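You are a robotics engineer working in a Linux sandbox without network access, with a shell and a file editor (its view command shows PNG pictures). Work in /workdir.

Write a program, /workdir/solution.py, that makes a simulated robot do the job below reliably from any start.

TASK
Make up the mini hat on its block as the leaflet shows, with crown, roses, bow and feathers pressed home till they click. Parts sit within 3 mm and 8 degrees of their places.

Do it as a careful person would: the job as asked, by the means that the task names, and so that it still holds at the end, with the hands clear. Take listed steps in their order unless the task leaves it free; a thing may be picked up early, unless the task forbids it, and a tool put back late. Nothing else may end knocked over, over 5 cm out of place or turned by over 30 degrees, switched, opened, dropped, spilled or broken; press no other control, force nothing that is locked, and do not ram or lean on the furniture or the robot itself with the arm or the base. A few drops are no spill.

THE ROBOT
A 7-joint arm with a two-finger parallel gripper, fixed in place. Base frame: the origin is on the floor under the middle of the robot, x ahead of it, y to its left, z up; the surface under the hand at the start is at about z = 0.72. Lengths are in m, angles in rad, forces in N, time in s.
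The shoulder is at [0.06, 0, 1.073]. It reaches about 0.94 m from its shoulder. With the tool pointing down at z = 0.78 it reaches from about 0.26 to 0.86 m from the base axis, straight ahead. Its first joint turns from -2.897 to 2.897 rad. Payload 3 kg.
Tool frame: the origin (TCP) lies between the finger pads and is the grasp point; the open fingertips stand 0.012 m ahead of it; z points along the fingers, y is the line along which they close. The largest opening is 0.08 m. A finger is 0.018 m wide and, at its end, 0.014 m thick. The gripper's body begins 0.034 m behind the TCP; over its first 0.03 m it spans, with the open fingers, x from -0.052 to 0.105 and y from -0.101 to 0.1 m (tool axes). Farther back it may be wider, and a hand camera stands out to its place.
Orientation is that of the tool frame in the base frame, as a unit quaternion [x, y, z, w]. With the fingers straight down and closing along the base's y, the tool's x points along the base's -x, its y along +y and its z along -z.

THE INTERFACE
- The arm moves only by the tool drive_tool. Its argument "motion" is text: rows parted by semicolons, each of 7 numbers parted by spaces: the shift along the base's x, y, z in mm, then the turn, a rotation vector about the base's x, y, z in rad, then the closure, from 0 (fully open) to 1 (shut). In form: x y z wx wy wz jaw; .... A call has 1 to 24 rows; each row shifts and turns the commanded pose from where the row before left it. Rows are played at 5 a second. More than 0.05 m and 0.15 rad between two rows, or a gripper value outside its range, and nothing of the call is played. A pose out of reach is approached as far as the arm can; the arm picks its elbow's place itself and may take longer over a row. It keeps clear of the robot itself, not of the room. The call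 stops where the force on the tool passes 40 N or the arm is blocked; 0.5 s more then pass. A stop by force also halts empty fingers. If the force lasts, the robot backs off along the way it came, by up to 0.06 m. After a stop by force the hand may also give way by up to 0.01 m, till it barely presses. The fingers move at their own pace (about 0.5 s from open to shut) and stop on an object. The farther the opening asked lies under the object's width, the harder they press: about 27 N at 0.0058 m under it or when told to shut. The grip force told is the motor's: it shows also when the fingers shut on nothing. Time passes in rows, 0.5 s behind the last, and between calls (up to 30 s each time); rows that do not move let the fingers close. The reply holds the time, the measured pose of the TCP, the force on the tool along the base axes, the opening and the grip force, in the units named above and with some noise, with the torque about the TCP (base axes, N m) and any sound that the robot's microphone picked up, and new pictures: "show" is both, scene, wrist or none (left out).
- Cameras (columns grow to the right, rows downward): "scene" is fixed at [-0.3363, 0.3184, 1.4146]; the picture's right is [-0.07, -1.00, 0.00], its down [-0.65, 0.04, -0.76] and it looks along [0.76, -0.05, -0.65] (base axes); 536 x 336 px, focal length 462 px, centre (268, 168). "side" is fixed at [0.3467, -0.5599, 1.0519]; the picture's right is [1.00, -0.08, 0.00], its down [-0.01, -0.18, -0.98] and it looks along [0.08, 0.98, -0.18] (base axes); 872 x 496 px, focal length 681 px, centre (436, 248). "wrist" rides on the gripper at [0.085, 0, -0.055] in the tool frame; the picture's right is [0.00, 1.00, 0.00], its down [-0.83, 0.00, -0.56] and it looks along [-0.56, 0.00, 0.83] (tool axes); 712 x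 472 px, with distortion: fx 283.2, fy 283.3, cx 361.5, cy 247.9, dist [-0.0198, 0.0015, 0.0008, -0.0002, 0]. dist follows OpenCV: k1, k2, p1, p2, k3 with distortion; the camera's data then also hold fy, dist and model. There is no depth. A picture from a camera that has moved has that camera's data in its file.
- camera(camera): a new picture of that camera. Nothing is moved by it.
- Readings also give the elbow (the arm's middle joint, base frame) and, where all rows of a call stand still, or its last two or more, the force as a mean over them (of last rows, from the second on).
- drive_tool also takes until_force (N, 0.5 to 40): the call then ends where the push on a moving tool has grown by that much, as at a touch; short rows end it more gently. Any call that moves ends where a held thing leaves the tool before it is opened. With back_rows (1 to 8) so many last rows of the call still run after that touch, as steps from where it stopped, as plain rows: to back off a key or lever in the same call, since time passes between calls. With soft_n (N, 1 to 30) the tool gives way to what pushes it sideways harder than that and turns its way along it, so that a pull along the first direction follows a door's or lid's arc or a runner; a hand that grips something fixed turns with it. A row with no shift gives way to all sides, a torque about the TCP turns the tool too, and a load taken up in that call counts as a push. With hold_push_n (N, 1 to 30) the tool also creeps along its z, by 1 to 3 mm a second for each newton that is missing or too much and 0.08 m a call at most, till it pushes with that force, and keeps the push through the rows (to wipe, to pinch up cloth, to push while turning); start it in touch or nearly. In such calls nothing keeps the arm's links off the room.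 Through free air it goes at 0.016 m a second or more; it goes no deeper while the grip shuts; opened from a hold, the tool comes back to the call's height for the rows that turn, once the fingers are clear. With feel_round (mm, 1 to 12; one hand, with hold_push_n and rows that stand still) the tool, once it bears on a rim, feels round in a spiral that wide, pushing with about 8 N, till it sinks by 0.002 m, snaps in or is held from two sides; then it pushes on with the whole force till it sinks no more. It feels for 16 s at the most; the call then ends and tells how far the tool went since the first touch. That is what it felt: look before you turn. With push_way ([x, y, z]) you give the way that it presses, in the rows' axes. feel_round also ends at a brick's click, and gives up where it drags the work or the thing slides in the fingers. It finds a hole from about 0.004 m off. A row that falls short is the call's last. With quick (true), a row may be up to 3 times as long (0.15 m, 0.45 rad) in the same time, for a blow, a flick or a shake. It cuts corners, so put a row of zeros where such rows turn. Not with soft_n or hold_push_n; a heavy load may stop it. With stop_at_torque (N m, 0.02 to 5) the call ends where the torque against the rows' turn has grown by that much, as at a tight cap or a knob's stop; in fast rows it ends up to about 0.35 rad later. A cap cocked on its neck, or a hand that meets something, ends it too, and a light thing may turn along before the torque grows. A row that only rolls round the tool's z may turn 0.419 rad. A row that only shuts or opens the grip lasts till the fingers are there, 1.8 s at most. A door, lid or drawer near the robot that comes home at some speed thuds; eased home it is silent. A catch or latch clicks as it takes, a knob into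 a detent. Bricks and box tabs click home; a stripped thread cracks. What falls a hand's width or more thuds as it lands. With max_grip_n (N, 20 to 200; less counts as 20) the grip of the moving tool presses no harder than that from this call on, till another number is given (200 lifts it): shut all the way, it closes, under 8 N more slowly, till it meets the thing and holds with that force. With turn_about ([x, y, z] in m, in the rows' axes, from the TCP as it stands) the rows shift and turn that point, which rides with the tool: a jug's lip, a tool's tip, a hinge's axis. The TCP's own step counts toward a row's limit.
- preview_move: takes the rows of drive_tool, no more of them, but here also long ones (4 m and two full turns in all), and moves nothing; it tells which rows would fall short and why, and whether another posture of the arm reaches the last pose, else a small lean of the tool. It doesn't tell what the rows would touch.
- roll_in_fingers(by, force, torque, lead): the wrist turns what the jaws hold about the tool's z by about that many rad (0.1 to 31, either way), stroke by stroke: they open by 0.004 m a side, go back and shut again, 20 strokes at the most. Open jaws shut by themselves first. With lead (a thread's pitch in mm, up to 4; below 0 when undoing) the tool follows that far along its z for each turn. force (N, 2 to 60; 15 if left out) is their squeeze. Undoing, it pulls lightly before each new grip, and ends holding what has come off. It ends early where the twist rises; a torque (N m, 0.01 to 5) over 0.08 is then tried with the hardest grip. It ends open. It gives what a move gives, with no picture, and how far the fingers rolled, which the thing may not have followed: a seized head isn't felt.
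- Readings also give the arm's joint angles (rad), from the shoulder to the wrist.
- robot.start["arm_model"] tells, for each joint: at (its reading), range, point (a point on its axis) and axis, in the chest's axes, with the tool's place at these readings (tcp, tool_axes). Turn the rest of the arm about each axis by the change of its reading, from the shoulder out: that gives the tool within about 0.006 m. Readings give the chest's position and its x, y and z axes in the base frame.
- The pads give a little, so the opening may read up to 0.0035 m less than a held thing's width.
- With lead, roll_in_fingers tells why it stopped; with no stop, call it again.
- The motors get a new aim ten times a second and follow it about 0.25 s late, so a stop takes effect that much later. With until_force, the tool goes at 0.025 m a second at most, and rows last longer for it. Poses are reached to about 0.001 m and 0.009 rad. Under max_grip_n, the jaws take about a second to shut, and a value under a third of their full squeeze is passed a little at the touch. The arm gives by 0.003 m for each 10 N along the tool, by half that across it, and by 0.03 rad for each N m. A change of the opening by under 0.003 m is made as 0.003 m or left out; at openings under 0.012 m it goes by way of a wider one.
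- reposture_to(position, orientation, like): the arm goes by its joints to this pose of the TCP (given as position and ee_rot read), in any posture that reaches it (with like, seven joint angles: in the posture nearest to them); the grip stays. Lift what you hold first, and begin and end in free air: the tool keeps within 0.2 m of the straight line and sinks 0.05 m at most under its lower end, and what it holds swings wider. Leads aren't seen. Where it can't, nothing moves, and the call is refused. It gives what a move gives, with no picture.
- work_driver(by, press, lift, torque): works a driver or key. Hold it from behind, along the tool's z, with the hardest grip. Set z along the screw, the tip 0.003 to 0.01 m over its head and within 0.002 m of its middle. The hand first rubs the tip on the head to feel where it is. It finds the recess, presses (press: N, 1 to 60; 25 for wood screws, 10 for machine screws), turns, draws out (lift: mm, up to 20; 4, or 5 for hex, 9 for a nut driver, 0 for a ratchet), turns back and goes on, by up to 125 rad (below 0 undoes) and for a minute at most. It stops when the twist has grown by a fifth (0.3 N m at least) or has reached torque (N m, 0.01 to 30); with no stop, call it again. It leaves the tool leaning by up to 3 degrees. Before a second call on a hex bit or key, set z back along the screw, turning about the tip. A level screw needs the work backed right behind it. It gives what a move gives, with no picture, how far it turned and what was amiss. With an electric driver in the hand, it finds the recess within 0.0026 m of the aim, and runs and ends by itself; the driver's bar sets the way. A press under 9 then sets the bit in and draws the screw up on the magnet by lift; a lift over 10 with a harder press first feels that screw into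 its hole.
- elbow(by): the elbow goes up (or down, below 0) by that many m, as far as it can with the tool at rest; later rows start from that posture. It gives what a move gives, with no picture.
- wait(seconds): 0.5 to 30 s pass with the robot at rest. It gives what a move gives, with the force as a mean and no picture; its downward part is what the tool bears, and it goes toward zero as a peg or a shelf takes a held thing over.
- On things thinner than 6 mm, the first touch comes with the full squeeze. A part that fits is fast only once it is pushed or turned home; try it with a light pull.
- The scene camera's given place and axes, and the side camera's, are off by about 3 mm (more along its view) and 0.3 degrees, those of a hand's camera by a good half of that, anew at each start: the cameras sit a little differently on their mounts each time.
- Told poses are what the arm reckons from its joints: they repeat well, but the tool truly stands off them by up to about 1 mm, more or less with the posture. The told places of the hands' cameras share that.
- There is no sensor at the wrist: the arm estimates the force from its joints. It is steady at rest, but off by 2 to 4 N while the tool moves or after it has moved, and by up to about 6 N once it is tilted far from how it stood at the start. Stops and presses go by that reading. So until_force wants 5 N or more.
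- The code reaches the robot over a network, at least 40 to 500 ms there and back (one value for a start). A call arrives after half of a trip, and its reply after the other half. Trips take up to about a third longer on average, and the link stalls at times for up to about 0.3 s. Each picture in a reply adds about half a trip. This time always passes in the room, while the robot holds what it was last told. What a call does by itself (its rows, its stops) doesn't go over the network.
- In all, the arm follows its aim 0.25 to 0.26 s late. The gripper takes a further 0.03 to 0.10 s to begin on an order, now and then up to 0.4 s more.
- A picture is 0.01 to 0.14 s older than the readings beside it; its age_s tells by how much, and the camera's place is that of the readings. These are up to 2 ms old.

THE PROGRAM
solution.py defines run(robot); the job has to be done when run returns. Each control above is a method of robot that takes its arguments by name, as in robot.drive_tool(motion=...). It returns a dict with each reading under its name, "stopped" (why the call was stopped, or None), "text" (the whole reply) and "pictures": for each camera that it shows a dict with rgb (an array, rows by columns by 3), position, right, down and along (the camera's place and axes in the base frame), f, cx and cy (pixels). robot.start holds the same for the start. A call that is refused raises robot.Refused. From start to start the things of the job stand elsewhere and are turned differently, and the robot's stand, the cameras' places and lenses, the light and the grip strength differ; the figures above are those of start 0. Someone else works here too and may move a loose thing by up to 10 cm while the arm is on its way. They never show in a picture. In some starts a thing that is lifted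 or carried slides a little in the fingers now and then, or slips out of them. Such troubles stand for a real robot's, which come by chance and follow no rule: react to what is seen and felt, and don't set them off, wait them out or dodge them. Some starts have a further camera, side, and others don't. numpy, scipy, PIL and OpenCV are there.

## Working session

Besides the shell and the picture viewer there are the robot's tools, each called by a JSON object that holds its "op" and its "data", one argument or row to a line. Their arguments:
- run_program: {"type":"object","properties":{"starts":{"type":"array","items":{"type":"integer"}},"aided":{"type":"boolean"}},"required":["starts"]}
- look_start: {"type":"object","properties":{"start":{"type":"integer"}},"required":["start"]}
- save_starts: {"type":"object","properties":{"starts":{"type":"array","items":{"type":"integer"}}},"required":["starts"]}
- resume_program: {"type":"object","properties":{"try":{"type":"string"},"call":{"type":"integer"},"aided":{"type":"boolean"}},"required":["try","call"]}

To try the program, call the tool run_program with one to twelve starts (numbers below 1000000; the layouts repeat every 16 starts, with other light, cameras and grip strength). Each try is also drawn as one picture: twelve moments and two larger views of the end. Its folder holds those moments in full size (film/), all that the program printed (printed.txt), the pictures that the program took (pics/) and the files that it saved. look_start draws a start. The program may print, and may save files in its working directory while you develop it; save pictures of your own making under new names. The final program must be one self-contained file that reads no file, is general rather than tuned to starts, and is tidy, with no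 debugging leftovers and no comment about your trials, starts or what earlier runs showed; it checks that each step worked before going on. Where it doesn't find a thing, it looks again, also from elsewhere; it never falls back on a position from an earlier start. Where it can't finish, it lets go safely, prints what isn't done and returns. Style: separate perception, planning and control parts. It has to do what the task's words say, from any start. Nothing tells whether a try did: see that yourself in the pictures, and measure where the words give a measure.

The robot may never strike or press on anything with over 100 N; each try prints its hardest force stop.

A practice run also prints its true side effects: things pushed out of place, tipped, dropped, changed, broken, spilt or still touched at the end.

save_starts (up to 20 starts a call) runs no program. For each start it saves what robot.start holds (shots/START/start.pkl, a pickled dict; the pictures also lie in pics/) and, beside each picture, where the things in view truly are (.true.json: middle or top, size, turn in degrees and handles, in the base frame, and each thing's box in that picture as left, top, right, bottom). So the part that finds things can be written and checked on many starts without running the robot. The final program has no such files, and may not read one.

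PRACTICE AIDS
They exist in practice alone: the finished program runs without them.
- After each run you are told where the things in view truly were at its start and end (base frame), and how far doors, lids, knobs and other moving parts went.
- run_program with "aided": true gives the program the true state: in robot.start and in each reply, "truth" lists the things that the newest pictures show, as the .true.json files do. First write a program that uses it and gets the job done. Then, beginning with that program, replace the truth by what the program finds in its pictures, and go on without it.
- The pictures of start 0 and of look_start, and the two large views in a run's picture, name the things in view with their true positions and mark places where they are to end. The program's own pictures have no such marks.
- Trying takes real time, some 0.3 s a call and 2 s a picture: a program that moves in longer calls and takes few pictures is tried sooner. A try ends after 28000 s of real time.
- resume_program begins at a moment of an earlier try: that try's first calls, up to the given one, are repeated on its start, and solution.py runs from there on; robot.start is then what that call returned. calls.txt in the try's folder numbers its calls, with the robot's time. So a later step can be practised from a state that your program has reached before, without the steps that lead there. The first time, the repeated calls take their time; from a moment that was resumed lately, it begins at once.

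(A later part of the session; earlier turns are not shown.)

```bash
cd /workdir && cat src/60_control.py src/70_job.py
```

```text
# ======================================================================================
# Control
# ======================================================================================

class Arm:
    """Moves the hand. Each call starts from the measured pose, so that errors don't add up."""

    def __init__(self, robot):
        self.robot, self.reply = robot, robot.start
        self.lens = calibrate(robot.start['pictures']['wrist'], self.gap)
        self.jaw = 0.0
        self.least_gap = 0.0    # under this gap the fingers have lost what they held
        self.clicked = False

    @property
    def tool(self):
        return pose(self.reply['position'], Rotation.from_quat(self.reply['ee_rot']).as_matrix())

    @property
    def gap(self):
        return self.reply['finger_gap']

    @property
    def holds(self):
        return self.least_gap > 0

    def motion(self, tools):
        rows = [(*(new - old)[:3, 3] / MM, *rotvec(new[:3, :3] @ old[:3, :3].T), self.jaw)
                for old, new in zip([self.tool, *tools], tools[:24])]
        return '; '.join(' '.join(f'{value:.5f}' for value in row) for row in rows)

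    def play(self, tools, **options):
        """Drives through the poses; True if the call was stopped."""
        self.reply = self.robot.drive_tool(motion=self.motion(tools), **options)
        self.clicked |= 'snap' in str(self.reply.get('heard'))
        if self.gap < self.least_gap:
            self.least_gap = 0.0
            raise Trouble('it slipped out of the fingers')
        return bool(self.reply['stopped'])

    def reaches(self, corners):
        tools = [tool for leg in zip([self.tool, *corners], corners) for tool in glide(*leg, 0.3, 0.7)]
        try:
            return 'would fall short' not in self.robot.preview_move(motion=self.motion(tools))
        except self.robot.Refused:
            return False

    def elbow_drift(self):
        """How far the elbow has swung off the line from shoulder to hand, as it does when the hand turns a lot."""
        return self.reply['joint angles'][2]

    def straighten(self):
        """Swings the elbow back in small steps, with the hand at rest."""
        for _ in range(5):
            back = np.clip(self.elbow_drift(), -0.5, 0.5)
            if abs(back) > 0.15:
                like = np.array(self.reply['joint angles']) + (back, 0, -back, 0, 0, 0, 0)
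                with suppress(self.robot.Refused):
                    self.reply = self.robot.reposture_to(position=list(self.reply['position']),
                                                         orientation=list(self.reply['ee_rot']), like=like.tolist())

    def move(self, goal, step=0.04):
        """Goes straight to a pose through free air."""
        for _ in range(4):
            if self.play(glide(self.tool, goal, step)):
                raise Trouble('the hand was stopped on its way')
            if near(self.tool, goal, 2 * MM, 1.5 * DEG):
                return
        raise Trouble('a pose is out of reach')

    def lower(self, goal, force, step=2 * MM):
        """Goes over a pose and slowly down to it; True if it met that force on the way."""
        for _ in range(int((self.tool - goal)[2, 3] / (20 * step)) + 1):
            over = shifted(goal, UP * max((self.tool - goal)[2, 3] - step, 0))
            if self.play(glide(self.tool, over, 4 * MM) + glide(over, goal, step), until_force=force):
                return True
        return False

    def draw_up(self, height):
        """Goes slowly up; False if that takes force. A single stop may come from the friction of the joints."""
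        goal = shifted(self.tool, UP * height)
        return any(not self.play(glide(self.tool, goal, 2 * MM), until_force=5) or near(self.tool, goal, height / 2, np.inf)
                   for _ in range(2))

    def work_in(self):
        """Circles under a light push till the held part slips into its place."""
        self.play([self.tool] * 3, hold_push_n=15, feel_round=4, push_way=[0, 0, -1])

    def set_gap(self, gap):
        """Takes effect with the next move."""
        self.jaw, self.least_gap = float(np.clip(1 - gap / 0.08, 0, 1)), 0.0

    def open(self, gap):
        self.set_gap(gap)
        self.play([self.tool] * 2)

    def close(self, width):
        """Shuts the fingers; True if they hold something of that width."""
        self.open(0.0)
        self.clicked = False
        if abs(self.gap - width) < 1.5 * MM + 0.15 * width:
            self.least_gap = 0.5 * self.gap
        return self.holds

    def view(self):
        self.play([self.tool], show='wrist')
        return View(self.reply['pictures']['wrist'], self.gap, self.lens)


# ======================================================================================
# The job
# ======================================================================================

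ORDER = [BRIM, CROWN, BAND, *ROSES, BOW, *FEATHERS, PIN]


class Job:
    def __init__(self, robot):
        self.arm, self.world = Arm(robot), World()
        scene = robot.start['pictures']['scene']
        self.middle = scene['position'] + scene['along'] * (TABLE_Z - scene['position'][2]) / scene['along'][2]
        self.held = None        # the part in the fingers
        self.handle = None
        self.in_hand = None     # its pose in the tool frame
        self.origin = None      # where it was taken from
        self.banned = []        # tool poses that didn't work

    def work(self):
        self.survey()
        if pin_gets_shut_in(self.world):
            self.attempt(self.stage, PIN)
        for part in ORDER:
            self.attempt(self.mount, part)
        self.withdraw()

    def attempt(self, step, part):
        """Repeats a step, from wherever the part has got to, till it has worked."""
        for _ in range(7):
            try:
                self.free_hand()
                return step(part)
            except Trouble as trouble:
                print(f'{part.name}: {trouble}')
        raise Hopeless(f'gave up on the {part.name}')

    def stand_down(self):
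        """Leaves things safe when the job can't be finished."""
        with suppress(Trouble, self.arm.robot.Refused):
            if self.arm.holds:
                self.set_down(self.origin)
        with suppress(Trouble, self.arm.robot.Refused):
            if self.held:
                self.release()
            self.withdraw()

    # ---- Moving about ----

    def space(self, part=None):
        return Space(self.world, part or self.held, self.banned)

    def travel(self, goal, gap=None):
        """Goes up, across and down; on the way across the fingers go to the gap."""
        boxes = [hand_boxes(self.arm.gap), hand_boxes(gap or self.arm.gap)]
        if self.held:
            boxes += [bounds(apply(self.in_hand, piece.corners)) for piece in self.held.pieces]
        up, over = self.space().route(self.arm.tool, goal, np.vstack(boxes))
        if not near(self.arm.tool, up, 2 * MM, np.inf):
            self.arm.move(up, 0.03)
        if gap:
            self.arm.set_gap(gap)
        self.arm.move(over, 0.03 if self.held else 0.045)
        if not near(over, goal, MM, np.inf):
            self.arm.move(goal, 0.02)

    def rise(self, height):
        self.arm.move(shifted(self.arm.tool, UP * height), 0.015)

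    def withdraw(self):
        """Goes up clear of things, as far as the arm can."""
        with suppress(Trouble):
            self.rise(np.clip(SURVEY_Z - self.arm.tool[2, 3], 0, 0.1))

    def straighten(self):
        if abs(self.arm.elbow_drift()) > 0.3:
            self.withdraw()
            self.arm.straighten()

    # ---- Looking ----

    def survey(self):
        """Looks the table over from two arcs, and closely at the rack and at doubtful finds."""
        arm, world, views = self.arm, self.world, []
        arm.move(shifted(arm.tool, UP * max(0.0, SURVEY_Z - arm.tool[2, 3])))
        for tool in survey_stations(self.middle, arm.tool):
            self.straighten()
            if arm.reaches([tool]):
                arm.move(tool, 0.045)
                views.append(arm.view())
        world.map_table(views, self.middle)
        if RACK in world.poses:
            close_views = self.look_round(apply(world.poses[RACK], RACK.middle), 4)
            world.confirm(RACK, close_views)
            views += close_views
        world.add_small_parts(views, self.middle)
        for part in list(world.hunches):
            if not self.look_for(part, [world.hunches.pop(part)], 2):
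                world.poses.pop(part, None)
        for part in (CROWN, BAND, PIN):
            if part not in world.poses:
                self.look_for(part, blind_spots(world, views), 2)

    def look_round(self, target, count, part=None):
        views = []
        self.straighten()
        for tool in self.space(part).viewpoints(target):
            if len(views) < count and self.arm.reaches([tool]):
                with suppress(Trouble):
                    self.travel(tool)
                    views.append(self.arm.view())
        return views

    def look_for(self, part, places, count):
        """Looks at one place after the other, and straight at a doubtful find, till the part is found."""
        def found_at(place):
            views = self.look_round(place, count, part)
            return bool(views) and self.world.find_again(part, views, place)

        hunches = self.world.hunches
        for place in places:
            hunches.pop(part, None)
            if found_at(place) or part in hunches and found_at(hunches.pop(part)):
                return True
        return False

    def find(self, part):
        """Looks for a part that isn't where it was thought to be, from more and more places."""
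        poses = self.world.poses
        places = [apply(poses[thing], thing.middle) for thing in (part, RACK, BLOCK) if thing in poses]
        if self.look_for(part, [np.minimum(place, (1, 1, TABLE_Z + 0.05)) for place in places], 3):
            return
        self.survey()
        if part not in self.world.poses and not self.look_for(part, search_places(self.middle), 2):
            raise Hopeless(f'the {part.name} is nowhere to be seen')

    # ---- Handling ----

    def plan(self, part, goals, seating):
        """The best transfer that the arm can follow; None if there is none."""
        self.straighten()
        for _ in range(12):
            transfer = best_transfer(part, self.world.poses[part], goals, self.space(part), seating)
            if transfer is None:
                return None
            grasp, release = self.world.poses[part] @ transfer.grip, transfer.goal @ transfer.grip
            way = [shifted(tool, UP * rise) for tool in (grasp, release) for rise in (0.1, 0, 0.1)]
            if self.arm.reaches(way):
                return transfer
            self.banned.append(release if self.arm.reaches(way[:3]) else grasp)
        return None

    def take(self, part, transfer):
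        """Picks a part up; False if a close look shows that it lies elsewhere than was planned for."""
        arm, world, handle = self.arm, self.world, transfer.handle
        planned = world.poses[part]
        self.travel(shifted(planned @ transfer.grip, UP * HOVER), open_gap(handle))
        if not world.confirm(part, [arm.view()]):
            self.find(part)
            if not near(planned, world.poses[part], 3 * MM, 8 * DEG):
                return False
            self.travel(shifted(planned @ transfer.grip, UP * HOVER), open_gap(handle))
        grasp = world.poses[part] @ transfer.grip
        if not near(planned, world.poses[part], 8 * MM, 12 * DEG) or np.isinf(self.space(part).cost(grasp, open_gap(handle))):
            return False
        arm.move(shifted(grasp, UP * (HOVER - 0.01)))
        touched = arm.lower(shifted(grasp, UP * 4 * MM), 7, 4 * MM) or arm.lower(grasp, 7, MM)
        if touched and not near(arm.tool, grasp, 2.5 * MM, np.inf):
            self.banned.append(grasp)
            self.rise(HOVER)
            raise Trouble('the fingers met something on the way down')
        self.held, self.handle, self.origin = part, handle, world.poses[part]
        self.in_hand = inverse(arm.tool) @ self.origin
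        self.in_hand[1, 3] -= apply(self.in_hand, handle.middle)[1]
        if not arm.close(handle.width):
            raise Trouble('the fingers missed it')
        if part in TRIMMINGS and not arm.draw_up(0.01):
            self.banned.append(grasp)
            arm.lower(grasp, 7)
            raise Trouble('its stem is jammed')
        arm.move(shifted(grasp, UP * 0.03), 0.015)
        if self.check_hold(arm.view()) > 7 * MM:
            raise Trouble('it has slid in the fingers')
        return True

    def check_hold(self, view):
        """Sights the held part; gives how far it has slid."""
        before, self.in_hand = self.in_hand, held_pose(self.held, self.in_hand, self.handle, view)
        self.world.poses[self.held] = view.tool @ self.in_hand
        return np.linalg.norm(apply(self.in_hand - before, self.handle.middle))

    def release(self):
        arm, part, tool = self.arm, self.held, self.arm.tool
        self.world.poses[part], self.held = tool @ self.in_hand, None
        arm.open(max(open_gap(self.handle) if part is CROWN else release_gap(self.handle), arm.gap + 4 * MM))
        if part is CROWN and abs((inverse(tool) @ arm.tool)[1, 3]) > 2 * MM:
            # The hand is drawn aside: a pad clings, and is stripped off downward.
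            arm.lower(shifted(arm.tool, -UP * 0.011), 30)
        self.rise(HOVER)

    def set_down(self, goal):
        tool = goal @ inverse(self.in_hand)
        if not near(self.arm.tool, tool, 3 * MM, 5 * DEG):
            self.travel(shifted(tool, UP * 0.025))
            hole = self.world.hole_at(goal)
            if hole is not None and self.held in TRIMMINGS:
                tool = shifted(tool, self.find_hole(shifted(tool, UP * (hole[2] + self.held.lead - goal[2, 3]))))
            self.arm.lower(tool, 6, 3 * MM)
        self.release()

    def free_hand(self):
        """After a trouble: what the hand still holds goes back to where it came from, and is looked for afresh."""
        part = self.held
        if self.arm.holds:
            self.set_down(self.origin)
        elif part:
            self.release()
        if part:
            self.find(part)

    def stage(self, part):
        """Lays a part down where it can be taken up the right way for its seat."""
        for _ in range(4):
            if part not in self.world.poses:
                self.find(part)
            transfer = (self.plan(part, hole_goals(part, self.world), False)
                        or self.plan(part, staging_goals(part, self.world, self.banned), False))
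            if transfer is None:
                self.banned.clear()
                self.find(part)
                raise Trouble('the hand has no way to take it')
            if self.take(part, transfer):
                self.set_down(transfer.goal)
                if part in TRIMMINGS or not self.world.confirm(part, [self.arm.view()]):
                    self.find(part)
                return
        raise Trouble('it keeps turning up elsewhere')

    def mount(self, part):
        for _ in range(6):
            for thing in (seat_of(part)[0], part):
                if thing not in self.world.poses:
                    self.find(thing)
            transfer = self.plan(part, seat_goals(part, self.world), True)
            if transfer is None:
                self.stage(part)
            elif self.take(part, transfer):
                self.put_on(part)
                self.release()
                return self.check_seat(part)
        raise Trouble('it keeps turning up elsewhere')

    def check_seat(self, part):
        world = self.world
        if world.confirm_seated(part, [self.arm.view()]):
            return
        if world.confirm_seated(part, self.look_round(apply(world.poses[part], part.middle), 3, part)):
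            return
        if not self.arm.clicked:
            raise Trouble('it does not sit in its place')
        world.seated.append(part)

    def put_on(self, part):
        """Brings the held part home, with a fresh look after each miss."""
        for _ in range(1 if part is PIN else 3):    # a pin that has missed may have turned in the fingers
            seat = self.line_up(part)
            try:
                return self.insert(part, seat @ inverse(self.in_hand))
            except Missed as miss:
                print(f'{part.name}: {miss}')
                self.rise(max(0.0, (seat - self.arm.tool @ self.in_hand)[2, 3] + part.lead + 0.016))
        raise Trouble('it does not go home')

    def line_up(self, part):
        """Brings the held part over its seat and sights both; gives the pose that the part is to reach."""
        base = seat_of(part)[0]
        for _ in range(4):
            goal, _ = best_goal(self.space(), self.handle, inverse(self.in_hand), seat_goals(part, self.world))
            if goal is None:
                raise Trouble('it cannot reach its seat as it is held')
            seat, tool = inverse(self.world.poses[base]) @ goal, goal @ inverse(self.in_hand)
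            peek = -38 * MM * unit(tool[:3, 0] * (1, 1, 0)) * (part is BRIM)
            self.travel(shifted(tool, UP * (part.lead + 0.016) + peek))
            view = self.arm.view()
            self.check_hold(view)
            if not self.world.confirm(base, [view]):
                self.set_down(self.origin)
                self.find(base)
                raise Trouble('the hat has been moved')
            goal = self.world.poses[base] @ seat
            if near(goal @ inverse(self.in_hand), tool, 4 * MM, 5 * DEG):
                return goal
        raise Trouble('it keeps sliding in the fingers')

    def insert(self, part, home):
        """Lowers the held part into or onto its seat, and presses it till it clicks if it is to."""
        def short_by(height):
            return not arm.clicked and arm.tool[2, 3] > home[2, 3] + height

        arm = self.arm
        arm.clicked = False
        if part is PIN or part in TRIMMINGS:
            home = shifted(home, self.find_hole(shifted(home, UP * (part.lead - part.drop))))
        else:
            arm.move(shifted(home, UP * (part.lead + 6 * MM)))
        for force in (7,) if part is PIN else (7, 9, 12):
            if short_by(0 if force == 7 else 2.5 * MM):
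                arm.lower(shifted(home, -UP * MM), force, 3 * MM)
        if short_by(2.5 * MM) and part is not PIN:
            arm.work_in()
        for force in (8, 15, 22, 30):
            if part.clicks and not arm.clicked:
                arm.lower(shifted(arm.tool, -UP * (4 + 0.4 * force) * MM), force)
        if part.clicks and not arm.clicked:
            raise Missed('it did not click')
        if short_by(part.lead / 2):
            raise Missed('it sticks half way')

    def find_hole(self, mouth):
        """Probes about a tool pose that should have the tip at a hole's mouth; gives the shift at which it has."""
        arm, misses = self.arm, []
        for _ in range(12):
            tool = shifted(mouth, next_probe(mouth, misses))
            arm.lower(shifted(tool, UP * ((arm.tool - tool)[2, 3] - (4 if misses else 10) * MM)), 5, 4 * MM)
            arm.lower(shifted(tool, -UP * 6.5 * MM), 5, 1.5 * MM)
            shift = (arm.tool - mouth)[:3, 3]
            if arm.clicked or shift[2] < -4 * MM:
                return shift * (1, 1, 0)
            misses.append(shift)
            self.rise(8 * MM)
        raise Missed('its tip did not find the hole')


def run(robot):
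    job = Job(robot)
    try:
        job.work()
        print('The hat is made up.')
    except (Trouble, Hopeless, robot.Refused) as trouble:
        job.stand_down()
        print(f'Stopped: {trouble}. Not done:', ', '.join(part.name for part in ORDER if part not in job.world.seated))
```

```bash
cd /workdir && cat src/50_plan.py src/z_trace.py
```

```text
# ======================================================================================
# Planning
# ======================================================================================

HOVER = 0.05    # height over a grasp at which the hand stops to look
REACH = 0.718   # from the shoulder to the wrist
SURVEY_Z = 1.06


def survey_stations(middle, start):
    """Tool poses on two arcs about the shoulder: out looking down, and back looking outward."""
    angles = bearing(middle) + np.linspace(-39, 39, 7) * DEG
    if bearing(start[:3, 3]) > bearing(middle):
        angles = angles[::-1]
    return [pose(SHOULDER * (1, 1, 0) + heading(angle) * radius + UP * SURVEY_Z,
                 tool_axes(angle, heading(angle - np.pi / 2) * lean * DEG))
            for radius, lean, arc in ((0.45, 0, angles), (0.52, 28, angles[::-1])) for angle in arc]


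def search_places(middle):
    """Places all over the work area, the nearest to its middle first."""
    places = [SHOULDER * (1, 1, 0) + heading(bearing(middle) + angle * DEG) * radius + UP * TABLE_Z
              for radius, step in ((0.36, 30), (0.56, 22), (0.76, 15)) for angle in np.arange(-45, 46, step)]
    return sorted(places, key=lambda place: np.linalg.norm(place - middle))


def blind_spots(world, views):
    """Places on the table beside the known things, those first that the views have shown worst."""
    things, ticks = world.others(None), np.arange(-1, 1, 0.01)
    grid = np.stack(np.meshgrid(ticks, ticks, TABLE_Z + 7 * MM), -1)[:, :, 0]
    shown = sum(sample(view.uncovered(things), view.project(grid))
                / np.linalg.norm(grid - view.camera[:3, 3], axis=-1) ** 2 for view in views)
    beside, clear = (cKDTree(points[:, :2]).query(grid[..., :2], distance_upper_bound=0.1)[0]
                     for points in (world.skins(), np.vstack([world.skins(), world.clutter])))
    chosen = (clear > 0.014) & (beside < 0.06) & (np.linalg.norm(grid[..., :2], axis=-1) > 0.25)
    return spaced(grid[chosen][np.argsort(shown[chosen])], 0.1, 5)


def spaced(places, distance, count):
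    """The first few places that lie well apart."""
    kept = []
    for place in places:
        if len(kept) < count and all(np.linalg.norm(place - other) > distance for other in kept):
            kept.append(place)
    return kept


def next_probe(tool, misses):
    """The level shift of the tool that is likeliest to bring a tip over its hole, after those that missed."""
    ahead = unit(tool[:3, 0] * (1, 1, 0))
    along, across = np.meshgrid(*[np.arange(-24, 25) * 0.25] * 2)
    shifts = (along[..., None] * ahead + across[..., None] * np.cross(UP, ahead)) * MM
    chance = (1 + (along / 2.2) ** 2 + (across / 1.5) ** 2) ** -3     # the camera judges worst along its view
    for miss in misses:
        chance *= 1 - 0.9 * np.exp(-(np.linalg.norm((shifts - miss)[..., :2], axis=-1) / (1.3 * MM)) ** 4)
    return shifts.reshape(-1, 3)[np.argmax(cv2.GaussianBlur(chance, (0, 0), 3))]


def seat_goals(part, world):
    """The poses in which a part may be let go at its seat, each with a cost."""
    seat = shifted(world.seat(part), UP * part.drop)
    if part is BRIM:
        # The brim is turned so that the hand can later lean in from the roses' side with the pin.
        yaws = bearing(seat[:3, 3]) + np.arange(-75, 106, 15) * DEG
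        costs = strain(np.array([pose(seat[:3, 3] + UP * 0.1, tool_axes(yaw) @ turn((0, -45 * DEG, 0))) for yaw in yaws]))
        costs = np.minimum(costs - costs.min(), 5)
        return [(upright(seat[:3, 3], yaw - np.pi / 2), cost) for yaw, cost in zip(yaws, costs)]
    spins = np.arange(0, 2 * np.pi - 1e-6, part.period or 15 * DEG)
    return [(seat @ upright((0, 0, 0), spin), 0.7 * (part in ROSES and spin > 0)) for spin in spins]


def strain(tools):
    """How awkward each tool pose is for the arm; inf where it is beyond reach."""
    along = tools[..., :3, 2]
    wrist = tools[..., :3, 3] - 0.207 * along - SHOULDER
    wrist = wrist - 0.088 * unit(wrist - np.sum(wrist * along, -1, keepdims=True) * along)
    stretch, outward = np.linalg.norm(wrist, axis=-1), np.arctan2(wrist[..., 1], wrist[..., 0])
    slope = (np.arccos(np.clip((stretch ** 2 + 0.0476) / (0.786 * stretch), -1, 1))
             - np.arcsin(wrist[..., 2] / stretch) + 12 * DEG)
    bend = np.arctan2(-along[..., 2], along[..., 0] * np.cos(outward) + along[..., 1] * np.sin(outward)) - slope
    yaw = np.arctan2(-tools[..., 1, 0] - tools[..., 0, 1], tools[..., 1, 1] - tools[..., 0, 0])
    roll = np.abs(wrap(yaw - outward - 0.75))
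    tilt = np.arccos(np.clip(-along[..., 2], -1, 1))
    cost = (2 * np.exp((np.minimum(stretch, REACH) - REACH) / 0.015) + 2 * np.exp((0.25 - stretch) / 0.03)
            + 0.5 * (roll / 2.6) ** 6 + (np.minimum(bend + 5 * DEG, 0) / (25 * DEG)) ** 2 + tilt / (30 * DEG))
    return np.where((stretch < REACH) & (stretch > 0.25) & (roll < 2.7) & (tilt < 55 * DEG), cost, np.inf)


def hand_boxes(gap):
    return np.vstack([finger_boxes(gap), BODY_BOXES])


def bounds(points):
    return np.array([[points.min(0), points.max(0)]])


def box_distances(boxes, points):
    """Distance of each point from each box."""
    outside = np.maximum(np.maximum(boxes[:, None, 0] - points, points - boxes[:, None, 1]), 0)
    return np.sqrt(np.einsum('ijk,ijk->ij', outside, outside))


def heights_over_table(boxes, tools):
    """Height of each box's lowest corner, for each tool pose."""
    upward = tools[..., None, 2, :3]
    return tools[..., None, 2, 3] + np.minimum(boxes[:, 0] * upward, boxes[:, 1] * upward).sum(-1) - TABLE_Z


def tightness(clearances):
    """Cost of the clearances of the hand's boxes; the body wants more room than the fingers."""
    room = np.array([1.5] * 4 + [5] * len(BODY_BOXES)) * MM
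    cost = np.sum(0.8 * np.exp(-np.maximum(clearances, 0) / room), -1)
    return np.where(np.all(clearances > 0.3 * room, -1), cost, np.inf)


class Space:
    """The room that the hand has while it handles one part."""

    def __init__(self, world, part=None, banned=()):
        self.world, self.banned, self.costs = world, banned, {}
        tall = thinned(world.clutter[world.clutter[:, 2] > TABLE_Z + 0.23], 0.02)
        walls = [tall + UP * rise for rise in np.arange(0.04, 0.4, 0.04)]
        known = world.skins(part)
        self.points = np.vstack([known, world.clutter, *walls])
        self.margins = np.where(np.arange(len(self.points)) < len(known), 0, 3 * MM)

    def clearances(self, tool, boxes):
        """Distance from each box to the nearest obstacle other than the table, up to 3 cm."""
        lowest = heights_over_table(boxes, tool).min() + TABLE_Z
        local = apply(inverse(tool), self.points)
        near = ((self.points[:, 2] > lowest - 0.03) & np.all(local > boxes[:, 0].min(0) - 0.03, 1)
                & np.all(local < boxes[:, 1].max(0) + 0.03, 1))
        return (box_distances(boxes, local[near]) - self.margins[near]).min(1, initial=0.03)

    def cost(self, tool, gap):
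        """Cost of coming straight down to a pose."""
        if any(near(tool, banned, 0.02, 12 * DEG) for banned in self.banned):
            return np.inf
        key = ((tool.round(4) + 0.0).tobytes(), gap)
        if key not in self.costs:
            boxes = hand_boxes(gap)
            clearances = self.clearances(tool, boxes)
            for rise in np.arange(0.01, HOVER + MM, 0.01):
                if np.isfinite(tightness(clearances)) and clearances.min() < 0.025:
                    clearances = np.minimum(clearances, self.clearances(shifted(tool, UP * rise), boxes))
            self.costs[key] = float(tightness(clearances))
        return self.costs[key]

    def route(self, start, end, boxes):
        """Corners of the lowest clear way from start to end: up, across and down."""
        def clearance(corners):
            tools = np.array([corners[0], *glide(*corners, 0.025, 0.2)])
            if np.isinf(strain(tools[[0, -1]])).any() and corners[0][2, 3] > lowest:
                return -1.0
            return min(min(self.clearances(tool, boxes).min(), heights_over_table(boxes, tool).min()) for tool in tools)

        lowest, tried = max(start[2, 3], end[2, 3]), []
        for height in lowest + np.arange(0, 0.25, 0.02):
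            corners = [shifted(tool, UP * (height - tool[2, 3])) for tool in (start, end)]
            tried.append((clearance(corners), corners))
            if tried[-1][0] > 0.02:
                break
        room, corners = max(tried, key=lambda entry: entry[0])
        if room < 2 * MM:
            raise Trouble('no clear way for the hand')
        return corners

    def hides(self, target, tool):
        """Whether something stands between a point and the camera."""
        way, offsets = (tool @ CAMERA_MOUNT)[:3, 3] - target, self.points - target
        shares = np.clip(offsets @ way / (way @ way), 0, 1)
        return np.linalg.norm(offsets - np.outer(shares, way), axis=1).min() < 8 * MM

    def viewpoints(self, target):
        """Tool poses that aim the camera at a point, one for each side that it can come from; clear views first."""
        outward, tools = bearing(target), []
        farthest = max(np.linalg.norm((target - SHOULDER)[:2]), 0.6)
        for side in (0, 70, -70, 180, 35, -35, 125):
            for lean, ahead, distance in ((0, 0.07, 0.17), (0, 0, 0.19), (25, 0.03, 0.2), (25, 0.03, 0.28), (35, 0, 0.36)):
                axes = tool_axes(outward + side * DEG, heading(outward - np.pi / 2) * lean * DEG)
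                tool = pose(target + axes @ (ahead, 0, -distance), axes)
                if (np.isfinite(strain(tool)) and np.linalg.norm((tool[:3, 3] - SHOULDER)[:2]) <= farthest + MM
                        and tool[2, 3] > TABLE_Z + 0.16 and self.clearances(tool, hand_boxes(0.08)).min() > 0.02):
                    tools.append(tool)
                    break
        return sorted(tools, key=lambda tool: self.hides(target, tool))

    def free_spots(self, radius):
        """Places on the table with room round them, the best first."""
        table = np.array(self.world.on_table)[:, :2]
        grid = np.stack(np.meshgrid(*(np.arange(low, high, 0.01) for low, high in zip(table.min(0), table.max(0)))), -1)
        sides = ConvexHull(table).equations
        grid = grid[np.all(grid @ sides[:, :2].T + sides[:, 2] < 0, -1)]
        room = cKDTree(self.points[:, :2]).query(grid)[0]
        worth = np.minimum(room, 0.12) - 0.15 * np.abs(np.linalg.norm(grid - SHOULDER[:2], axis=1) - 0.54)
        return spaced(grid[room > radius][np.argsort(-worth[room > radius])], 0.06, 3)


@dataclass
class Transfer:
    """A way to take a part up and to bring it to a goal."""
    handle: Handle
    grip: np.ndarray    # the tool in the part's frame
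    goal: np.ndarray
    cost: float


def open_gap(handle):
    """With a skew grip the fingers start wide, and turn the part's shaft aside as they shut."""
    return min(max(handle.width + 14 * MM, 26 * MM * np.tan(abs(handle.skew) * DEG)), 0.08)


def release_gap(handle):
    return max(handle.width + 6 * MM, 14 * MM)


def grips_of(handle):
    """Tool poses in the part's frame that close on a handle, and their costs."""
    if handle.skew:
        square = FINGERS_DOWN @ turn((0, -82 * DEG, 0))
        rolls, pitches, asides = (handle.skew, handle.skew + 180), range(2, 41, 2), (0,)
    else:
        square = FINGERS_DOWN
        rolls, pitches, asides = (0,), (6, 12, 18, 25, 31, 37, 45, 57, 70, 76, 82, 90, 135, 155, 168, 180), (0, -4.5, 4.5)
    spin, roll, pitch, aside, deep = (values.ravel() for values in np.meshgrid(
        handle.spins, rolls, [0, *pitches, *-np.array(pitches)], asides, (0, 2, 4, 6, 8)))
    grips = np.tile(np.eye(4), (len(spin), 1, 1))
    grips[:, :3, :3] = (turn(np.outer(spin, UP * DEG)) @ square @ turn(np.outer(roll, UP * DEG))
                        @ turn(np.outer(-pitch, (0, DEG, 0))))
    grips[:, :3, 3] = handle.middle - np.einsum('ijk,ik->ij', grips[:, :3, :3], np.c_[aside, 0 * aside, deep] * MM)
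    return grips, handle.cost + 0.05 * deep + 0.08 * np.abs(aside) + 4 * (np.abs(pitch) < handle.slant)


def open_cost(tools, gap):
    """Cost of tool poses over the bare table."""
    return strain(tools) + tightness(heights_over_table(hand_boxes(gap), tools) + 0.7 * MM)


def best_goal(space, handle, grip, goals):
    """The cheapest of the goals for a part held with that grip, with its cost."""
    gap, best = release_gap(handle), (None, np.inf)
    tools = np.array([goal @ grip for goal, _ in goals])
    costs = np.array([cost for _, cost in goals]) + open_cost(tools, gap)
    for index in np.argsort(costs):
        if costs[index] < best[1]:
            best = min(best, (goals[index][0], costs[index] + space.cost(tools[index], gap)), key=lambda entry: entry[1])
    return best


def best_transfer(part, start, goals, space, seating):
    """The cheapest way to bring a part from start to one of the goals; None if there is none."""
    best = Transfer(None, None, None, np.inf)
    for handle in part.handles if goals else ():
        grips, costs = grips_of(handle)
        costs = costs + open_cost(start @ grips, open_gap(handle))
        # To seat a part, the camera has to see the end that goes in first.
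        usable = np.isfinite(costs) & ((grips[:, 2, 0] < 0.5) & handle.seats | (not seating))
        grips, costs = grips[usable], costs[usable]
        least = costs + np.min([cost + open_cost(goal @ grips, release_gap(handle)) for goal, cost in goals], axis=0)
        for index in np.argsort(least):
            grip, bound = grips[index], least[index] + 0.1
            if bound >= best.cost:
                break
            extra = tightness(box_distances(hand_boxes(open_gap(handle)), apply(inverse(grip), part.skin)).min(1))
            if bound + extra < best.cost:
                extra += space.cost(start @ grip, open_gap(handle))
            if bound + extra < best.cost:
                goal, cost = best_goal(space, handle, grip, goals)
                best = min(best, Transfer(handle, grip, goal, costs[index] + extra + cost), key=lambda way: way.cost)
    return best if np.isfinite(best.cost) else None


def with_hat_made(world):
    """The world as it will be when only the pin is left."""
    later = copy.copy(world)
    later.poses = dict(world.poses)
    for part in (BRIM, CROWN, BAND, *TRIMMINGS):
        if part not in world.seated:
            goals = seat_goals(part, later)
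            transfer = part is BRIM and part in world.poses and best_transfer(part, world.poses[part], goals, Space(later, part), True)
            later.poses[part] = transfer.goal if transfer else min(goals, key=lambda goal: goal[1])[0]
    return later


def pin_gets_shut_in(world):
    """Whether the pin is much easier to take now than it will be beside the finished hat."""
    if PIN not in world.poses or BLOCK not in world.poses:
        return False
    start = world.poses[PIN]
    now, later = (best_transfer(PIN, start, [(start, 0)], Space(state, PIN), False) for state in (world, with_hat_made(world)))
    return bool(now) and (not later or later.cost > now.cost + 1)


def hole_goals(part, world):
    """Poses in which a trimming may be let go so that it slides into a free hole of the rack."""
    holes = [hole for hole in world.free_holes(part) if not near(world.poses[part], pose(hole), 6 * MM, np.inf)]
    return [(upright(hole + UP * 4 * MM, yaw), 0.0) for hole in holes for yaw in np.arange(0, 360, 20) * DEG]


def staging_goals(part, world, banned):
    """Poses on the table from which a part can be brought on, a trimming to the rack and others to their seats."""
    later = with_hat_made(world) if part is PIN else world
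    space, holes, goals = Space(later, part, banned), hole_goals(part, world), []
    for spot in Space(world, part).free_spots(part.radius + 0.02):
        for rest in part.rests:
            yaws = yaws_of(part, rest, 30 * DEG)
            for yaw in yaws:
                start = resting(part, rest, yaw, spot)
                onward = best_transfer(part, start, holes or seat_goals(part, later), space, not holes)
                spins = np.arange(0, 360, 15 if len(yaws) == 1 else 360) * DEG
                cost = onward.cost if onward else 20 + 6 * tilt_of(start)     # at worst it gets into the open, less upturned
                goals += [(start @ upright((0, 0, 0), spin), cost) for spin in spins]
    return goals


# ---- development trace ----
import pickle as _pk, time as _tm, json as _js
_log = open('log.txt', 'w')
def _say(*a): print(*a, file=_log, flush=True)
def _p(T): return '[%.1f %.1f %.1f y%.1f t%.1f]' % (*T[:3, 3] * 1000, yaw_of(T) / DEG, tilt_of(T) / DEG)
def _t(T):
    y, l = tool_angles(T); return '[%.1f %.1f %.1f y%.0f l%.0f]' % (*T[:3, 3] * 1000, (y - bearing(T[:3, 3])) / DEG, np.linalg.norm(l) / DEG)
_state = dict(calls=0, views=0, job=None, depth=0)
class _Robot:
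    def __init__(s, r): s._r = r; s.start = r.start; s.Refused = r.Refused
    def __getattr__(s, name):
        f = getattr(s._r, name)
        def call(**k):
            _state['calls'] += 1
            try: r = f(**k)
            except s.Refused as e: _say('   REFUSED', name, str(e)[:200]); raise
            if r.get('t', 0) > _state.get('cap', 1150): raise SystemError('dev cap')
            if name == 'preview_move':
                if 'would fall short' in r: _say('   #%d preview short: %s' % (_state['calls'], str(r['would fall short'])[:140]))
                return r
            ex = {a: b for a, b in r.items() if not a.startswith(('joints allow', 'stopped in', 'mean')) and a not in ('t', 'position', 'ee_rot', 'ft_force', 'ft_torque', 'finger_gap', 'finger_force', 'joint angles', 'elbow', 'chest position', 'chest axes', 'stopped', 'text', 'pictures', 'truth')}
            st = r.get('stopped') or ''
            _say('   #%d %.0fs' % (_state['calls'], r['t']), _t(pose(r['position'], Rotation.from_quat(r['ee_rot']).as_matrix())), 'F', r['ft_force'], 'g%.1f' % (r['finger_gap'] * 1000), 'q%.2f' % r['joint angles'][2], name if name != 'drive_tool' else '',
                 {a: b for a, b in k.items() if a not in ('motion', 'position', 'orientation', 'like')} or '', 'UF' if 'as much as was asked' in st else 'STOP ' + st[:150] if st else '', str(ex)[:250] if ex else '')
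            if r.get('pictures'): _state['truth'] = r.get('truth')
            return r
        return call
_NAMES = dict(block='hat block', rack='trimmings block', brim='brim', crown='crown', band='band', pin='hatpin', bow='bow')
def _truth(part, T):
    key = _NAMES.get(part.name, part.name.split()[-1]); c = apply(T, part.middle)
    L = [t for t in _state.get('truth') or [] if key in t['name']]
    if not L: return ''
    t = min(L, key=lambda t: np.linalg.norm(t['centre'] - c)); e = (c - t['centre']) * 1000
    return 'err(%.1f %.1f %.1f) true y%.0f t%.0f' % (*e, t['yaw'], t['tilt'])
def _wrap(cls, name, show=None):
    f = getattr(cls, name)
    def g(s, *a, **k):
        if not show: _say('>', name, *[x.name for x in a if isinstance(x, Part)])
        t0 = _tm.process_time(); r = f(s, *a, **k)
        if show: _say(' ', name, show(s, r, *a, **k), '(%.1fs)' % (_tm.process_time() - t0))
        return r
    setattr(cls, name, g)
for _n in ('survey', 'find', 'take', 'release', 'set_down', 'stage', 'mount', 'line_up', 'insert', 'withdraw'): _wrap(Job, _n)
_wrap(Job, 'plan', lambda s, r, part, goals, seating: r and '%s cost %.1f h%s grip %s at %s to %s' % (part.name, r.cost, (r.handle.middle * 1000).round(), (apply(inverse(r.grip), r.handle.middle) * 1000).round(), _t(s.world.poses[part] @ r.grip), _t(r.goal @ r.grip)))
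_wrap(World, 'search', lambda s, r, part, *a: '%s %s m%.2f' % (part.name, _p(r.pose), r.merit()))
_wrap(World, 'find_again', lambda s, r, part, *a: '%s %s %s' % (part.name, r, (_p(s.poses[part]) + ' ' + _truth(part, s.poses[part])) if r else ''))
_fit, _fits = fit, []
def fit(*a, **k):
    r = _fit(*a, **k); _fits[:] = _fits[-1:] + [r]; return r
def _m(f): return 'm%.2f(s%.2f c%.2f n%d)' % (f.merit(), f.support, f.colour, f.seen)
_wrap(Job, 'find_hole', lambda s, r, *a: str((r * 1000).round(1)))
_wrap(World, 'confirm', lambda s, r, part, *a: '%s %s %s %s %s' % (part.name, r, _p(_fits[-1].pose), _m(_fits[-1]), _truth(part, _fits[-1].pose)))
_wrap(World, 'confirm_seated', lambda s, r, part, *a: '%s %s %s off %s %s %s' % (part.name, r, _p(_fits[-1].pose), ((_fits[-1].pose - s.poses[seat_of(part)[0]] @ seat_of(part)[1])[:3, 3] * 1000).round(1), _m(_fits[-1]), _truth(part, _fits[-1].pose)))
_held_pose = held_pose
def held_pose(part, in_hand, handle, view):
    r = _held_pose(part, in_hand, handle, view)
    _say('  held', part.name, *['%s d%s r%s;' % (_m(f), (apply(inverse(view.tool) @ f.pose, handle.middle) - apply(in_hand, handle.middle)).round(4) * 1000, (rotvec((inverse(view.tool) @ f.pose)[:3, :3] @ in_hand[:3, :3].T) / DEG).round(1)) for f in _fits], _truth(part, view.tool @ r))
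    return r
_view = Arm.view
def _logged_view(s):
    v = _view(s); j = _state['job']; _state['views'] += 1
    d = dict(picture=s.reply['pictures']['wrist'], gap=s.gap, mount=s.lens.mount, white=s.lens.white, call=_state['calls'], truth=_state.get('truth'),
             poses={p.name: T for p, T in j.world.poses.items()}, seated=[p.name for p in j.world.seated], held=j.held and j.held.name, in_hand=j.in_hand,
             handle=j.held and [h is j.handle for h in j.held.handles].index(True))
    d['picture'] = dict(d['picture'], rgb=cv2.imencode('.png', d['picture']['rgb'])[1])
    _pk.dump(d, open('v%03d.pkl' % _state['calls'], 'wb'))
    return v
Arm.view = _logged_view
_init = Job.__init__
def _logged_init(s, robot): _init(s, robot); _state['job'] = s
Job.__init__ = _logged_init
_run = run
def run(robot):
    import builtins, traceback
    globals()['print'] = lambda *a, **k: builtins.print(*a, **k) if k else (builtins.print(*a), _say('!!', *a))
    try: _run(_Robot(robot))
    except Exception: _say(traceback.format_exc()); raise
    finally:
        j = _state['job']; _pk.dump(dict(raised=j.world.raised, clutter=j.world.clutter, poses={p.name: T for p, T in j.world.poses.items()}), open('world.pkl', 'wb'))
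        _say('END cpu %.0fs views %d calls %d' % (_tm.process_time(), _state['views'], _state['calls']))
```

```bash
cd /workdir && cat src/20_views.py src/30_fit.py; cat lg.sh ed.py
```

```text
# ======================================================================================
# Perception: pictures of the hand camera
# ======================================================================================

CAMERA_PITCH = np.arctan2(85, 125)
CAMERA_MOUNT = pose((0.085, 0, -0.055), turn((0, -CAMERA_PITCH, 0)) @ turn(UP * np.pi / 2))

# Hue in the plane of log(R/G) and log(B/G) with its tolerance, least and greatest saturation.
COLOURS = {
    'brown': (-42, 10, 0.25, 0.75), 'straw': (-71, 8, 0.25, 0.8), 'wood': (-61, 6, 0.3, 1.1),
    'purple': (68, 16, 0.25, 1.3), 'blue': (128, 14, 0.3, 1.8), 'green': (-125, 20, 0.25, 1.3),
    'red': (0, 12, 0.55, 1.8), 'pink': (17, 16, 0.25, 0.62), 'yellow': (-80, 8, 0.55, 1.8),
    'brass': (-67, 7, 0.75, 2.2)}


@dataclass
class Lens:
    """What is peculiar to the hand camera: where it truly sits, and its colour cast."""
    mount: np.ndarray
    white: np.ndarray


class View:
    def __init__(self, picture, gap, lens):
        self.rgb, self.gap, self.lens = picture['rgb'], gap, lens
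        axes = Rotation.from_matrix(np.array([picture[k] for k in ('right', 'down', 'along')]).T).as_matrix()
        self.tool = pose(picture['position'], axes) @ inverse(CAMERA_MOUNT)
        self.focal = np.array([picture['f'], picture.get('fy', picture['f'])])
        self.centre = np.array([picture['cx'], picture['cy']]) - 0.5
        self.distortion = picture.get('dist', np.zeros(5))
        self.image = self.rgb.astype(np.float32)
        self.maps = {}

    @property
    def camera(self):
        return self.tool @ self.lens.mount

    def project(self, points):
        """Pixels of points; those behind the camera or far out of its field go off the picture."""
        local = apply(inverse(self.camera), points)
        depth = np.maximum(local[..., 2], 1e-4)
        x, y = np.clip(local[..., 0] / depth, -2, 2), np.clip(local[..., 1] / depth, -2, 2)
        k1, k2, p1, p2, k3 = self.distortion
        r = x * x + y * y
        gain = 1 + r * (k1 + r * (k2 + r * k3))
        bent = [x * gain + 2 * p1 * x * y + p2 * (r + 2 * x * x), y * gain + p1 * (r + 2 * y * y) + 2 * p2 * x * y]
        return np.stack(bent, -1) * self.focal + self.centre

    def pixel_rates(self, points, directions):
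        """Pixels that each point moves along a direction of the picture, per m along the base axes."""
        camera = self.camera
        local = apply(inverse(camera), points)
        slope = np.sum(directions * local[:, :2], 1) / local[:, 2]
        return np.c_[directions, -slope] @ camera[:3, :3].T * (self.focal[0] / local[:, 2:])

    def free(self):
        """1 where the picture shows something else than the fingers."""
        if 'free' not in self.maps:
            mask = np.ones(self.rgb.shape[:2], np.uint8)
            for low, high in finger_boxes(self.gap):
                corners = np.array(np.meshgrid(*zip(low - MM * np.array([1, 0, 0]), high))).reshape(3, -1).T
                self.blank(mask, apply(self.tool, corners))
            mask[int(self.project(apply(self.tool, (0.032, 0, -0.034)))[1]):] = 0
            mask[:2] = mask[-2:] = mask[:, :2] = mask[:, -2:] = 0
            self.maps['free'] = cv2.erode(mask, np.ones((3, 3))).astype(np.float32)
        return self.maps['free']

    def uncovered(self, things, floor=TABLE_Z):
        """1 where the picture shows neither the fingers nor a piece of the things that stands over the floor."""
        mask = self.free().copy()
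        for corners in (apply(frame, piece.corners) for part, frame in things for piece in part.pieces):
            if corners[:, 2].max() > floor + 2 * MM:
                self.blank(mask, corners)
        return mask

    def blank(self, mask, corners):
        cv2.fillConvexPoly(mask, cv2.convexHull(self.project(corners).round().astype(np.int32)), 0)

    def likeness(self, colour, pixels):
        """How well each of a table of pixels has that colour, from 0 to 1."""
        if colour not in self.maps:
            light = np.log(cv2.GaussianBlur(self.image, (0, 0), 0.9) + 4)
            tint = light[..., ::2] - light[..., 1:2] - self.lens.white.astype(np.float32)
            saturation = np.hypot(tint[..., 0], tint[..., 1])
            if colour in COLOURS:
                hue, tolerance, least, most = COLOURS[colour]
                off = wrap(np.arctan2(tint[..., 1], tint[..., 0]) - hue * DEG) / (tolerance * DEG)
                excess = np.log((saturation + 1e-6) / np.clip(saturation, least, most)) / 0.2
                result = np.exp(-0.5 * (off ** 4 / 2 + excess ** 2))
            else:
                result = np.exp(-0.5 * (saturation / 0.2) ** 4)
            if colour == 'pearl':
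                # On the grey table it stands out by being lighter; elsewhere by having no colour.
                chequer = np.indices(result.shape).sum(0) % 2 * 255
                greys = np.where(result > 0.5, light[..., 1] * 45, chequer).astype(np.uint8)
                lighter = np.maximum(light[..., 1] - cv2.medianBlur(greys, 61) / 45 - 0.04, 0)
                result *= np.minimum((lighter + np.maximum(0.4 - cv2.blur(result, (91, 91)), 0)) / 0.2, 1)
            self.maps[colour] = (result * 255).astype(np.uint8)
        return sample(self.maps[colour], pixels) / 255


def sample(image, pixels):
    """Values of a picture at a table of pixels; 0 outside of it."""
    return cv2.remap(image, pixels.astype(np.float32), None, cv2.INTER_LINEAR)


def edge_profiles(view, pixels, normals, reach):
    """Steps along the normals through the pixels, and the change of colour per pixel at each step."""
    steps = np.arange(-reach - 2, reach + 2.01, 0.5)
    line = pixels[:, None] + normals[:, None] * steps[:, None]
    along = normals[:, None, ::-1] * (1, -1)
    colours = sum(sample(view.image, line + along * k) for k in (-1, 0, 1)) / 3
    change = 2 * gaussian_filter1d(colours, 1.3, axis=1, order=1)
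    change /= colours.mean((1, 2), keepdims=True) + 15
    clear = minimum_filter1d(sample(view.free(), line), 5, axis=1)
    return steps[4:-4], change[:, 4:-4], clear[:, 4:-4]


def nearest_edges(steps, strength, reach):
    """Place and strength of the most likely edge of each profile."""
    inner = strength[:, 1:-1]
    peaks = inner * (inner >= strength[:, :-2]) * (inner > strength[:, 2:])
    best = np.argmax(np.sqrt(peaks) * np.exp(-0.5 * (steps[1:-1] / (0.7 * reach)) ** 2), axis=1)
    rows = np.arange(len(best))
    before, peak, after = (strength[rows, best + k] for k in range(3))
    fraction = np.clip(0.5 * (before - after) / np.minimum(before - 2 * peak + after, -1e-9), -1, 1)
    return steps[best + 1] + 0.5 * fraction, peaks[rows, best]


def calibrate(picture, gap):
    """The camera's colour cast from the light fingers, and its true place from the dark pads' edges."""
    lens = Lens(CAMERA_MOUNT.copy(), np.zeros(2))
    view = View(picture, gap, lens)
    shanks = np.array([[(11, side * (gap / 2 / MM + 16 + k), -20 - k) for k in range(-4, 5)] for side in (-1, 1)])
    light = np.log(sample(cv2.blur(view.image, (5, 5)), view.project(apply(view.tool, shanks * MM))) + 4)
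    lens.white = np.median(light[..., ::2] - light[..., 1:2], axis=(0, 1)) + (0.02, 0.03)

    corners = np.array([(7.83, 3.85, 10.29), (7.83, 9.85, 10.29), (10.22, 8.74, -4.98),
                        (-6.8, 7.52, -6.65), (-6.8, 2.52, -6.65)]) * MM + (0, gap / 2, 0)
    points, outward = [], []
    for side in (-1, 1):
        chain = apply(view.tool, corners * (1, side, 1))
        for start, end in zip(chain, chain[1:]):
            points.append(start + (end - start) * np.linspace(0.2, 0.8, 10)[:, None])
            across = unit(np.diff(view.project([start, end]), axis=0))[:, ::-1] * (side, -side)
            outward.append(np.repeat(across, 10, axis=0))
    points, outward = np.vstack(points), np.vstack(outward)
    view.maps['free'] = np.ones(view.rgb.shape[:2], np.float32)
    for reach in (20, 8, 3, 2):
        steps, change, _ = edge_profiles(view, view.project(points), outward, reach)
        strength = np.maximum(change.sum(2), 0)
        rates = -view.pixel_rates(points, outward) @ view.tool[:3, :3]
        if reach > 3:
            shift = best_guess(steps, np.sqrt(strength), rates, np.full(3, reach * 0.13 * MM))
        else:
            shift = robust_step(rates, *nearest_edges(steps, strength, reach), np.full(3, 5 * MM), np.zeros(3))
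        lens.mount[:3, 3] += shift
    return lens


def best_guess(steps, evidence, rates, spread):
    """Of many random small moves, the one that brings the most outline points onto edges."""
    evidence = gaussian_filter1d(evidence, max(1.5, len(steps) / 30), axis=1)
    evidence[:, [0, -1]] = evidence.mean() / 2
    generator, best = np.random.default_rng(0), np.zeros(len(spread))
    for scale in (1, 0.4, 0.15):
        moves = np.vstack([best, best + generator.normal(size=(400, len(spread))) * spread * scale])
        index = np.clip((moves @ rates.T - steps[0]) * 2 + 0.5, 0, len(steps) - 1).astype(int)
        merit = evidence[np.arange(len(rates)), index].mean(1)
        best = moves[np.argmax(merit * (1 - 0.015 * np.sum((moves / (spread + 1e-12)) ** 2, axis=1)))]
    return best


def robust_step(rates, offsets, strength, spread, gone):
    """Least-squares move onto the edges found, held back by what is known of the pose."""
    trust = strength / (strength + 0.04) * min(1, 60 / len(rates))
    scaled, move = rates * spread, np.zeros(len(spread))
    for width in (2, 1, 0.6, 0.6):
        weights = trust / (1 + ((scaled @ move - offsets) / width) ** 2) ** 2
        normal = (scaled.T * weights) @ scaled + np.eye(len(spread))
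        move = np.linalg.solve(normal, scaled.T @ (weights * offsets) - gone / (spread + 1e-12))
    return move * spread


# ======================================================================================
# Perception: fitting a part's outline to pictures
# ======================================================================================

@dataclass
class Fit:
    pose: np.ndarray
    support: float = 0.0    # share of the outline that lies on edges
    colour: float = 0.0     # how well the colours within the outline agree
    seen: int = 0           # outline points in sight

    def merit(self):
        return self.support * np.sqrt(self.colour) * min(1, self.seen / 25)


def spread(x=0.0, y=0.0, z=0.0, about_x=0.0, about_y=0.0, about_z=0.0):
    """How far a pose may be off, from mm and degrees."""
    return np.array([x * MM, y * MM, z * MM, about_x * DEG, about_y * DEG, about_z * DEG])


def trace(points, pixels):
    """Evenly spaced points of a closed line, and its outward normals in the picture."""
    sides = np.roll(pixels, -1, axis=0) - pixels
    ends = np.cumsum(np.linalg.norm(sides, axis=1))
    count = int(np.clip(ends[-1] / 3, 8, 90))
    at = (np.arange(count) + 0.5) * ends[-1] / count
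    index = np.minimum(np.searchsorted(ends, at), len(ends) - 1)
    back = ((ends[index] - at) / np.maximum(np.linalg.norm(sides[index], axis=1), 1e-9))[:, None]
    clockwise = np.sign(np.sum(pixels[:, 0] * sides[:, 1] - pixels[:, 1] * sides[:, 0]))
    return (points[index] * back + points[(index + 1) % len(points)] * (1 - back),
            unit(sides[index, ::-1] * (1, -1)) * clockwise)


def outline(part, frame, view, others=()):
    """Visible outline of a part: points in the base frame, normals and colours ('' for rings)."""
    eye = apply(inverse(frame), view.camera[:3, 3])
    lines = []
    for piece in part.pieces:
        pixels = view.project(apply(frame, piece.corners))
        rim = cv2.convexHull(pixels.astype(np.float32), returnPoints=False)[:, 0]
        lines.append((*trace(piece.corners[rim], pixels[rim]), piece.colour))
    for ring in part.rings:
        points = circle(*ring, 96) * MM
        if eye[2] > points[0, 2]:
            lines.append((*trace(points, view.project(apply(frame, points))), ''))
    points = apply(frame, np.vstack([line[0] for line in lines]))
    normals = np.vstack([line[1] for line in lines])
    colours = np.concatenate([[line[2]] * len(line[0]) for line in lines])

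    rates = view.pixel_rates(points, normals)
    beside = points + (colours != '')[:, None] * rates / np.maximum(np.sum(rates ** 2, 1, keepdims=True), 1)
    beside = apply(inverse(frame), beside)
    front = 1 - 0.7 * MM / np.linalg.norm(beside - eye, axis=1)
    shown = sample(view.free(), view.project(points)[None])[0] > 0.99
    for piece in part.pieces:
        entry = piece.entry(eye, beside)
        shown &= (entry > front) & (np.isinf(entry) | (colours != piece.colour))
    for other, other_frame in others:
        eye, ends = apply(inverse(other_frame), view.camera[:3, 3]), apply(inverse(other_frame), points)
        if np.linalg.norm(np.cross(unit(ends - eye), other.middle - eye), axis=1).min() < other.radius + MM:
            for piece in other.pieces:
                shown &= piece.entry(eye, ends, 0.5 * MM) > front - 0.005
    return points[shown], normals[shown], colours[shown]


def colour_profiles(view, pixels, normals, colours, steps):
    """Likeness to the outline's colour just inside and just outside of each step."""
    inside, outside = np.ones((2, len(pixels), len(steps)))
    for colour in set(colours) - {'', 'any'}:
        rows = colours == colour
        for result, offset in ((inside, -1.5), (outside, 2.5)):
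            line = pixels[rows, None] + normals[rows, None] * (steps + offset)[:, None]
            result[rows] = view.likeness(colour, line)
    return inside, outside


def fit(part, start, views, doubt, others=(), axes=np.eye(3), pivot=None):
    """The pose near start at which the part's outline best matches the views.

    doubt is the spread of the shifts along and the turns about the given axes through the pivot.
    """
    pivot = part.middle if pivot is None else pivot
    frame, gone, result = start, np.zeros(6), Fit(start)
    for reach in (None, 3, 2, 1.5):
        centre = apply(frame, pivot)
        lines = [(view, *outline(part, frame, view, others)) for view in views]
        lines = [line for line in lines if len(line[1]) > 2]
        if not lines:
            return Fit(start)
        rates = []
        for view, points, normals, _ in lines:
            shifts = view.pixel_rates(points, normals)
            rates.append(np.c_[shifts @ axes, np.cross(points - centre, shifts) @ axes])
        rates = np.vstack(rates)
        wide = reach or int(np.clip(2.5 * np.linalg.norm(rates * doubt, axis=1).mean() + 3, 4, 45))
        profiles = []
        for view, points, normals, colours in lines:
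            pixels = view.project(points)
            steps, change, clear = edge_profiles(view, pixels, normals, wide)
            profiles.append([np.linalg.norm(change, axis=2) * (clear > 0.5),
                             *colour_profiles(view, pixels, normals, colours, steps)])
        strength, inside, outside = np.concatenate(profiles, axis=1)
        if reach is None:
            evidence = strength / (strength + 0.08) * (0.25 + inside * (1 - 0.6 * outside))
            move = best_guess(steps, evidence, rates, doubt)
        else:
            offsets, peaks = nearest_edges(steps, strength * (0.5 + 0.5 * inside), reach)
            move = robust_step(rates, offsets, peaks, doubt, gone)
            on_edge = np.exp(-0.5 * ((rates @ move - offsets) / 0.8) ** 2) * peaks ** 2 / (peaks ** 2 + 0.025 ** 2)
            coloured = ~np.isin(np.concatenate([line[3] for line in lines]), ('', 'any'))
            result = Fit(start, on_edge.mean(), np.sum(inside[coloured, len(steps) // 2 - 1]) / max(coloured.sum(), 1),
                         len(rates))
        gone = gone + move
        frame = pose(centre + axes @ move[:3], turn(axes @ move[3:])) @ pose(-centre) @ frame
    result.pose = frame
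    return result
#!/bin/bash
for d in $(ls -dtr /workdir/runs/$1*); do python /workdir/brief.py $d $2; done
def sub(name,*pairs):
    import glob
    p=glob.glob(f'/workdir/src/{name}*.py')[0]; s=open(p).read()
    for a,b in zip(pairs[::2],pairs[1::2]):
        assert s.count(a)==1,(s.count(a),a); s=s.replace(a,b)
    open(p,'w').write(s)
def between(name,a,b,new):
    import glob
    p=glob.glob(f'/workdir/src/{name}*.py')[0]; s=open(p).read()
    i=s.index(a); j=s.index(b,i) if b else len(s); open(p,'w').write(s[:i]+new+s[j:])
```

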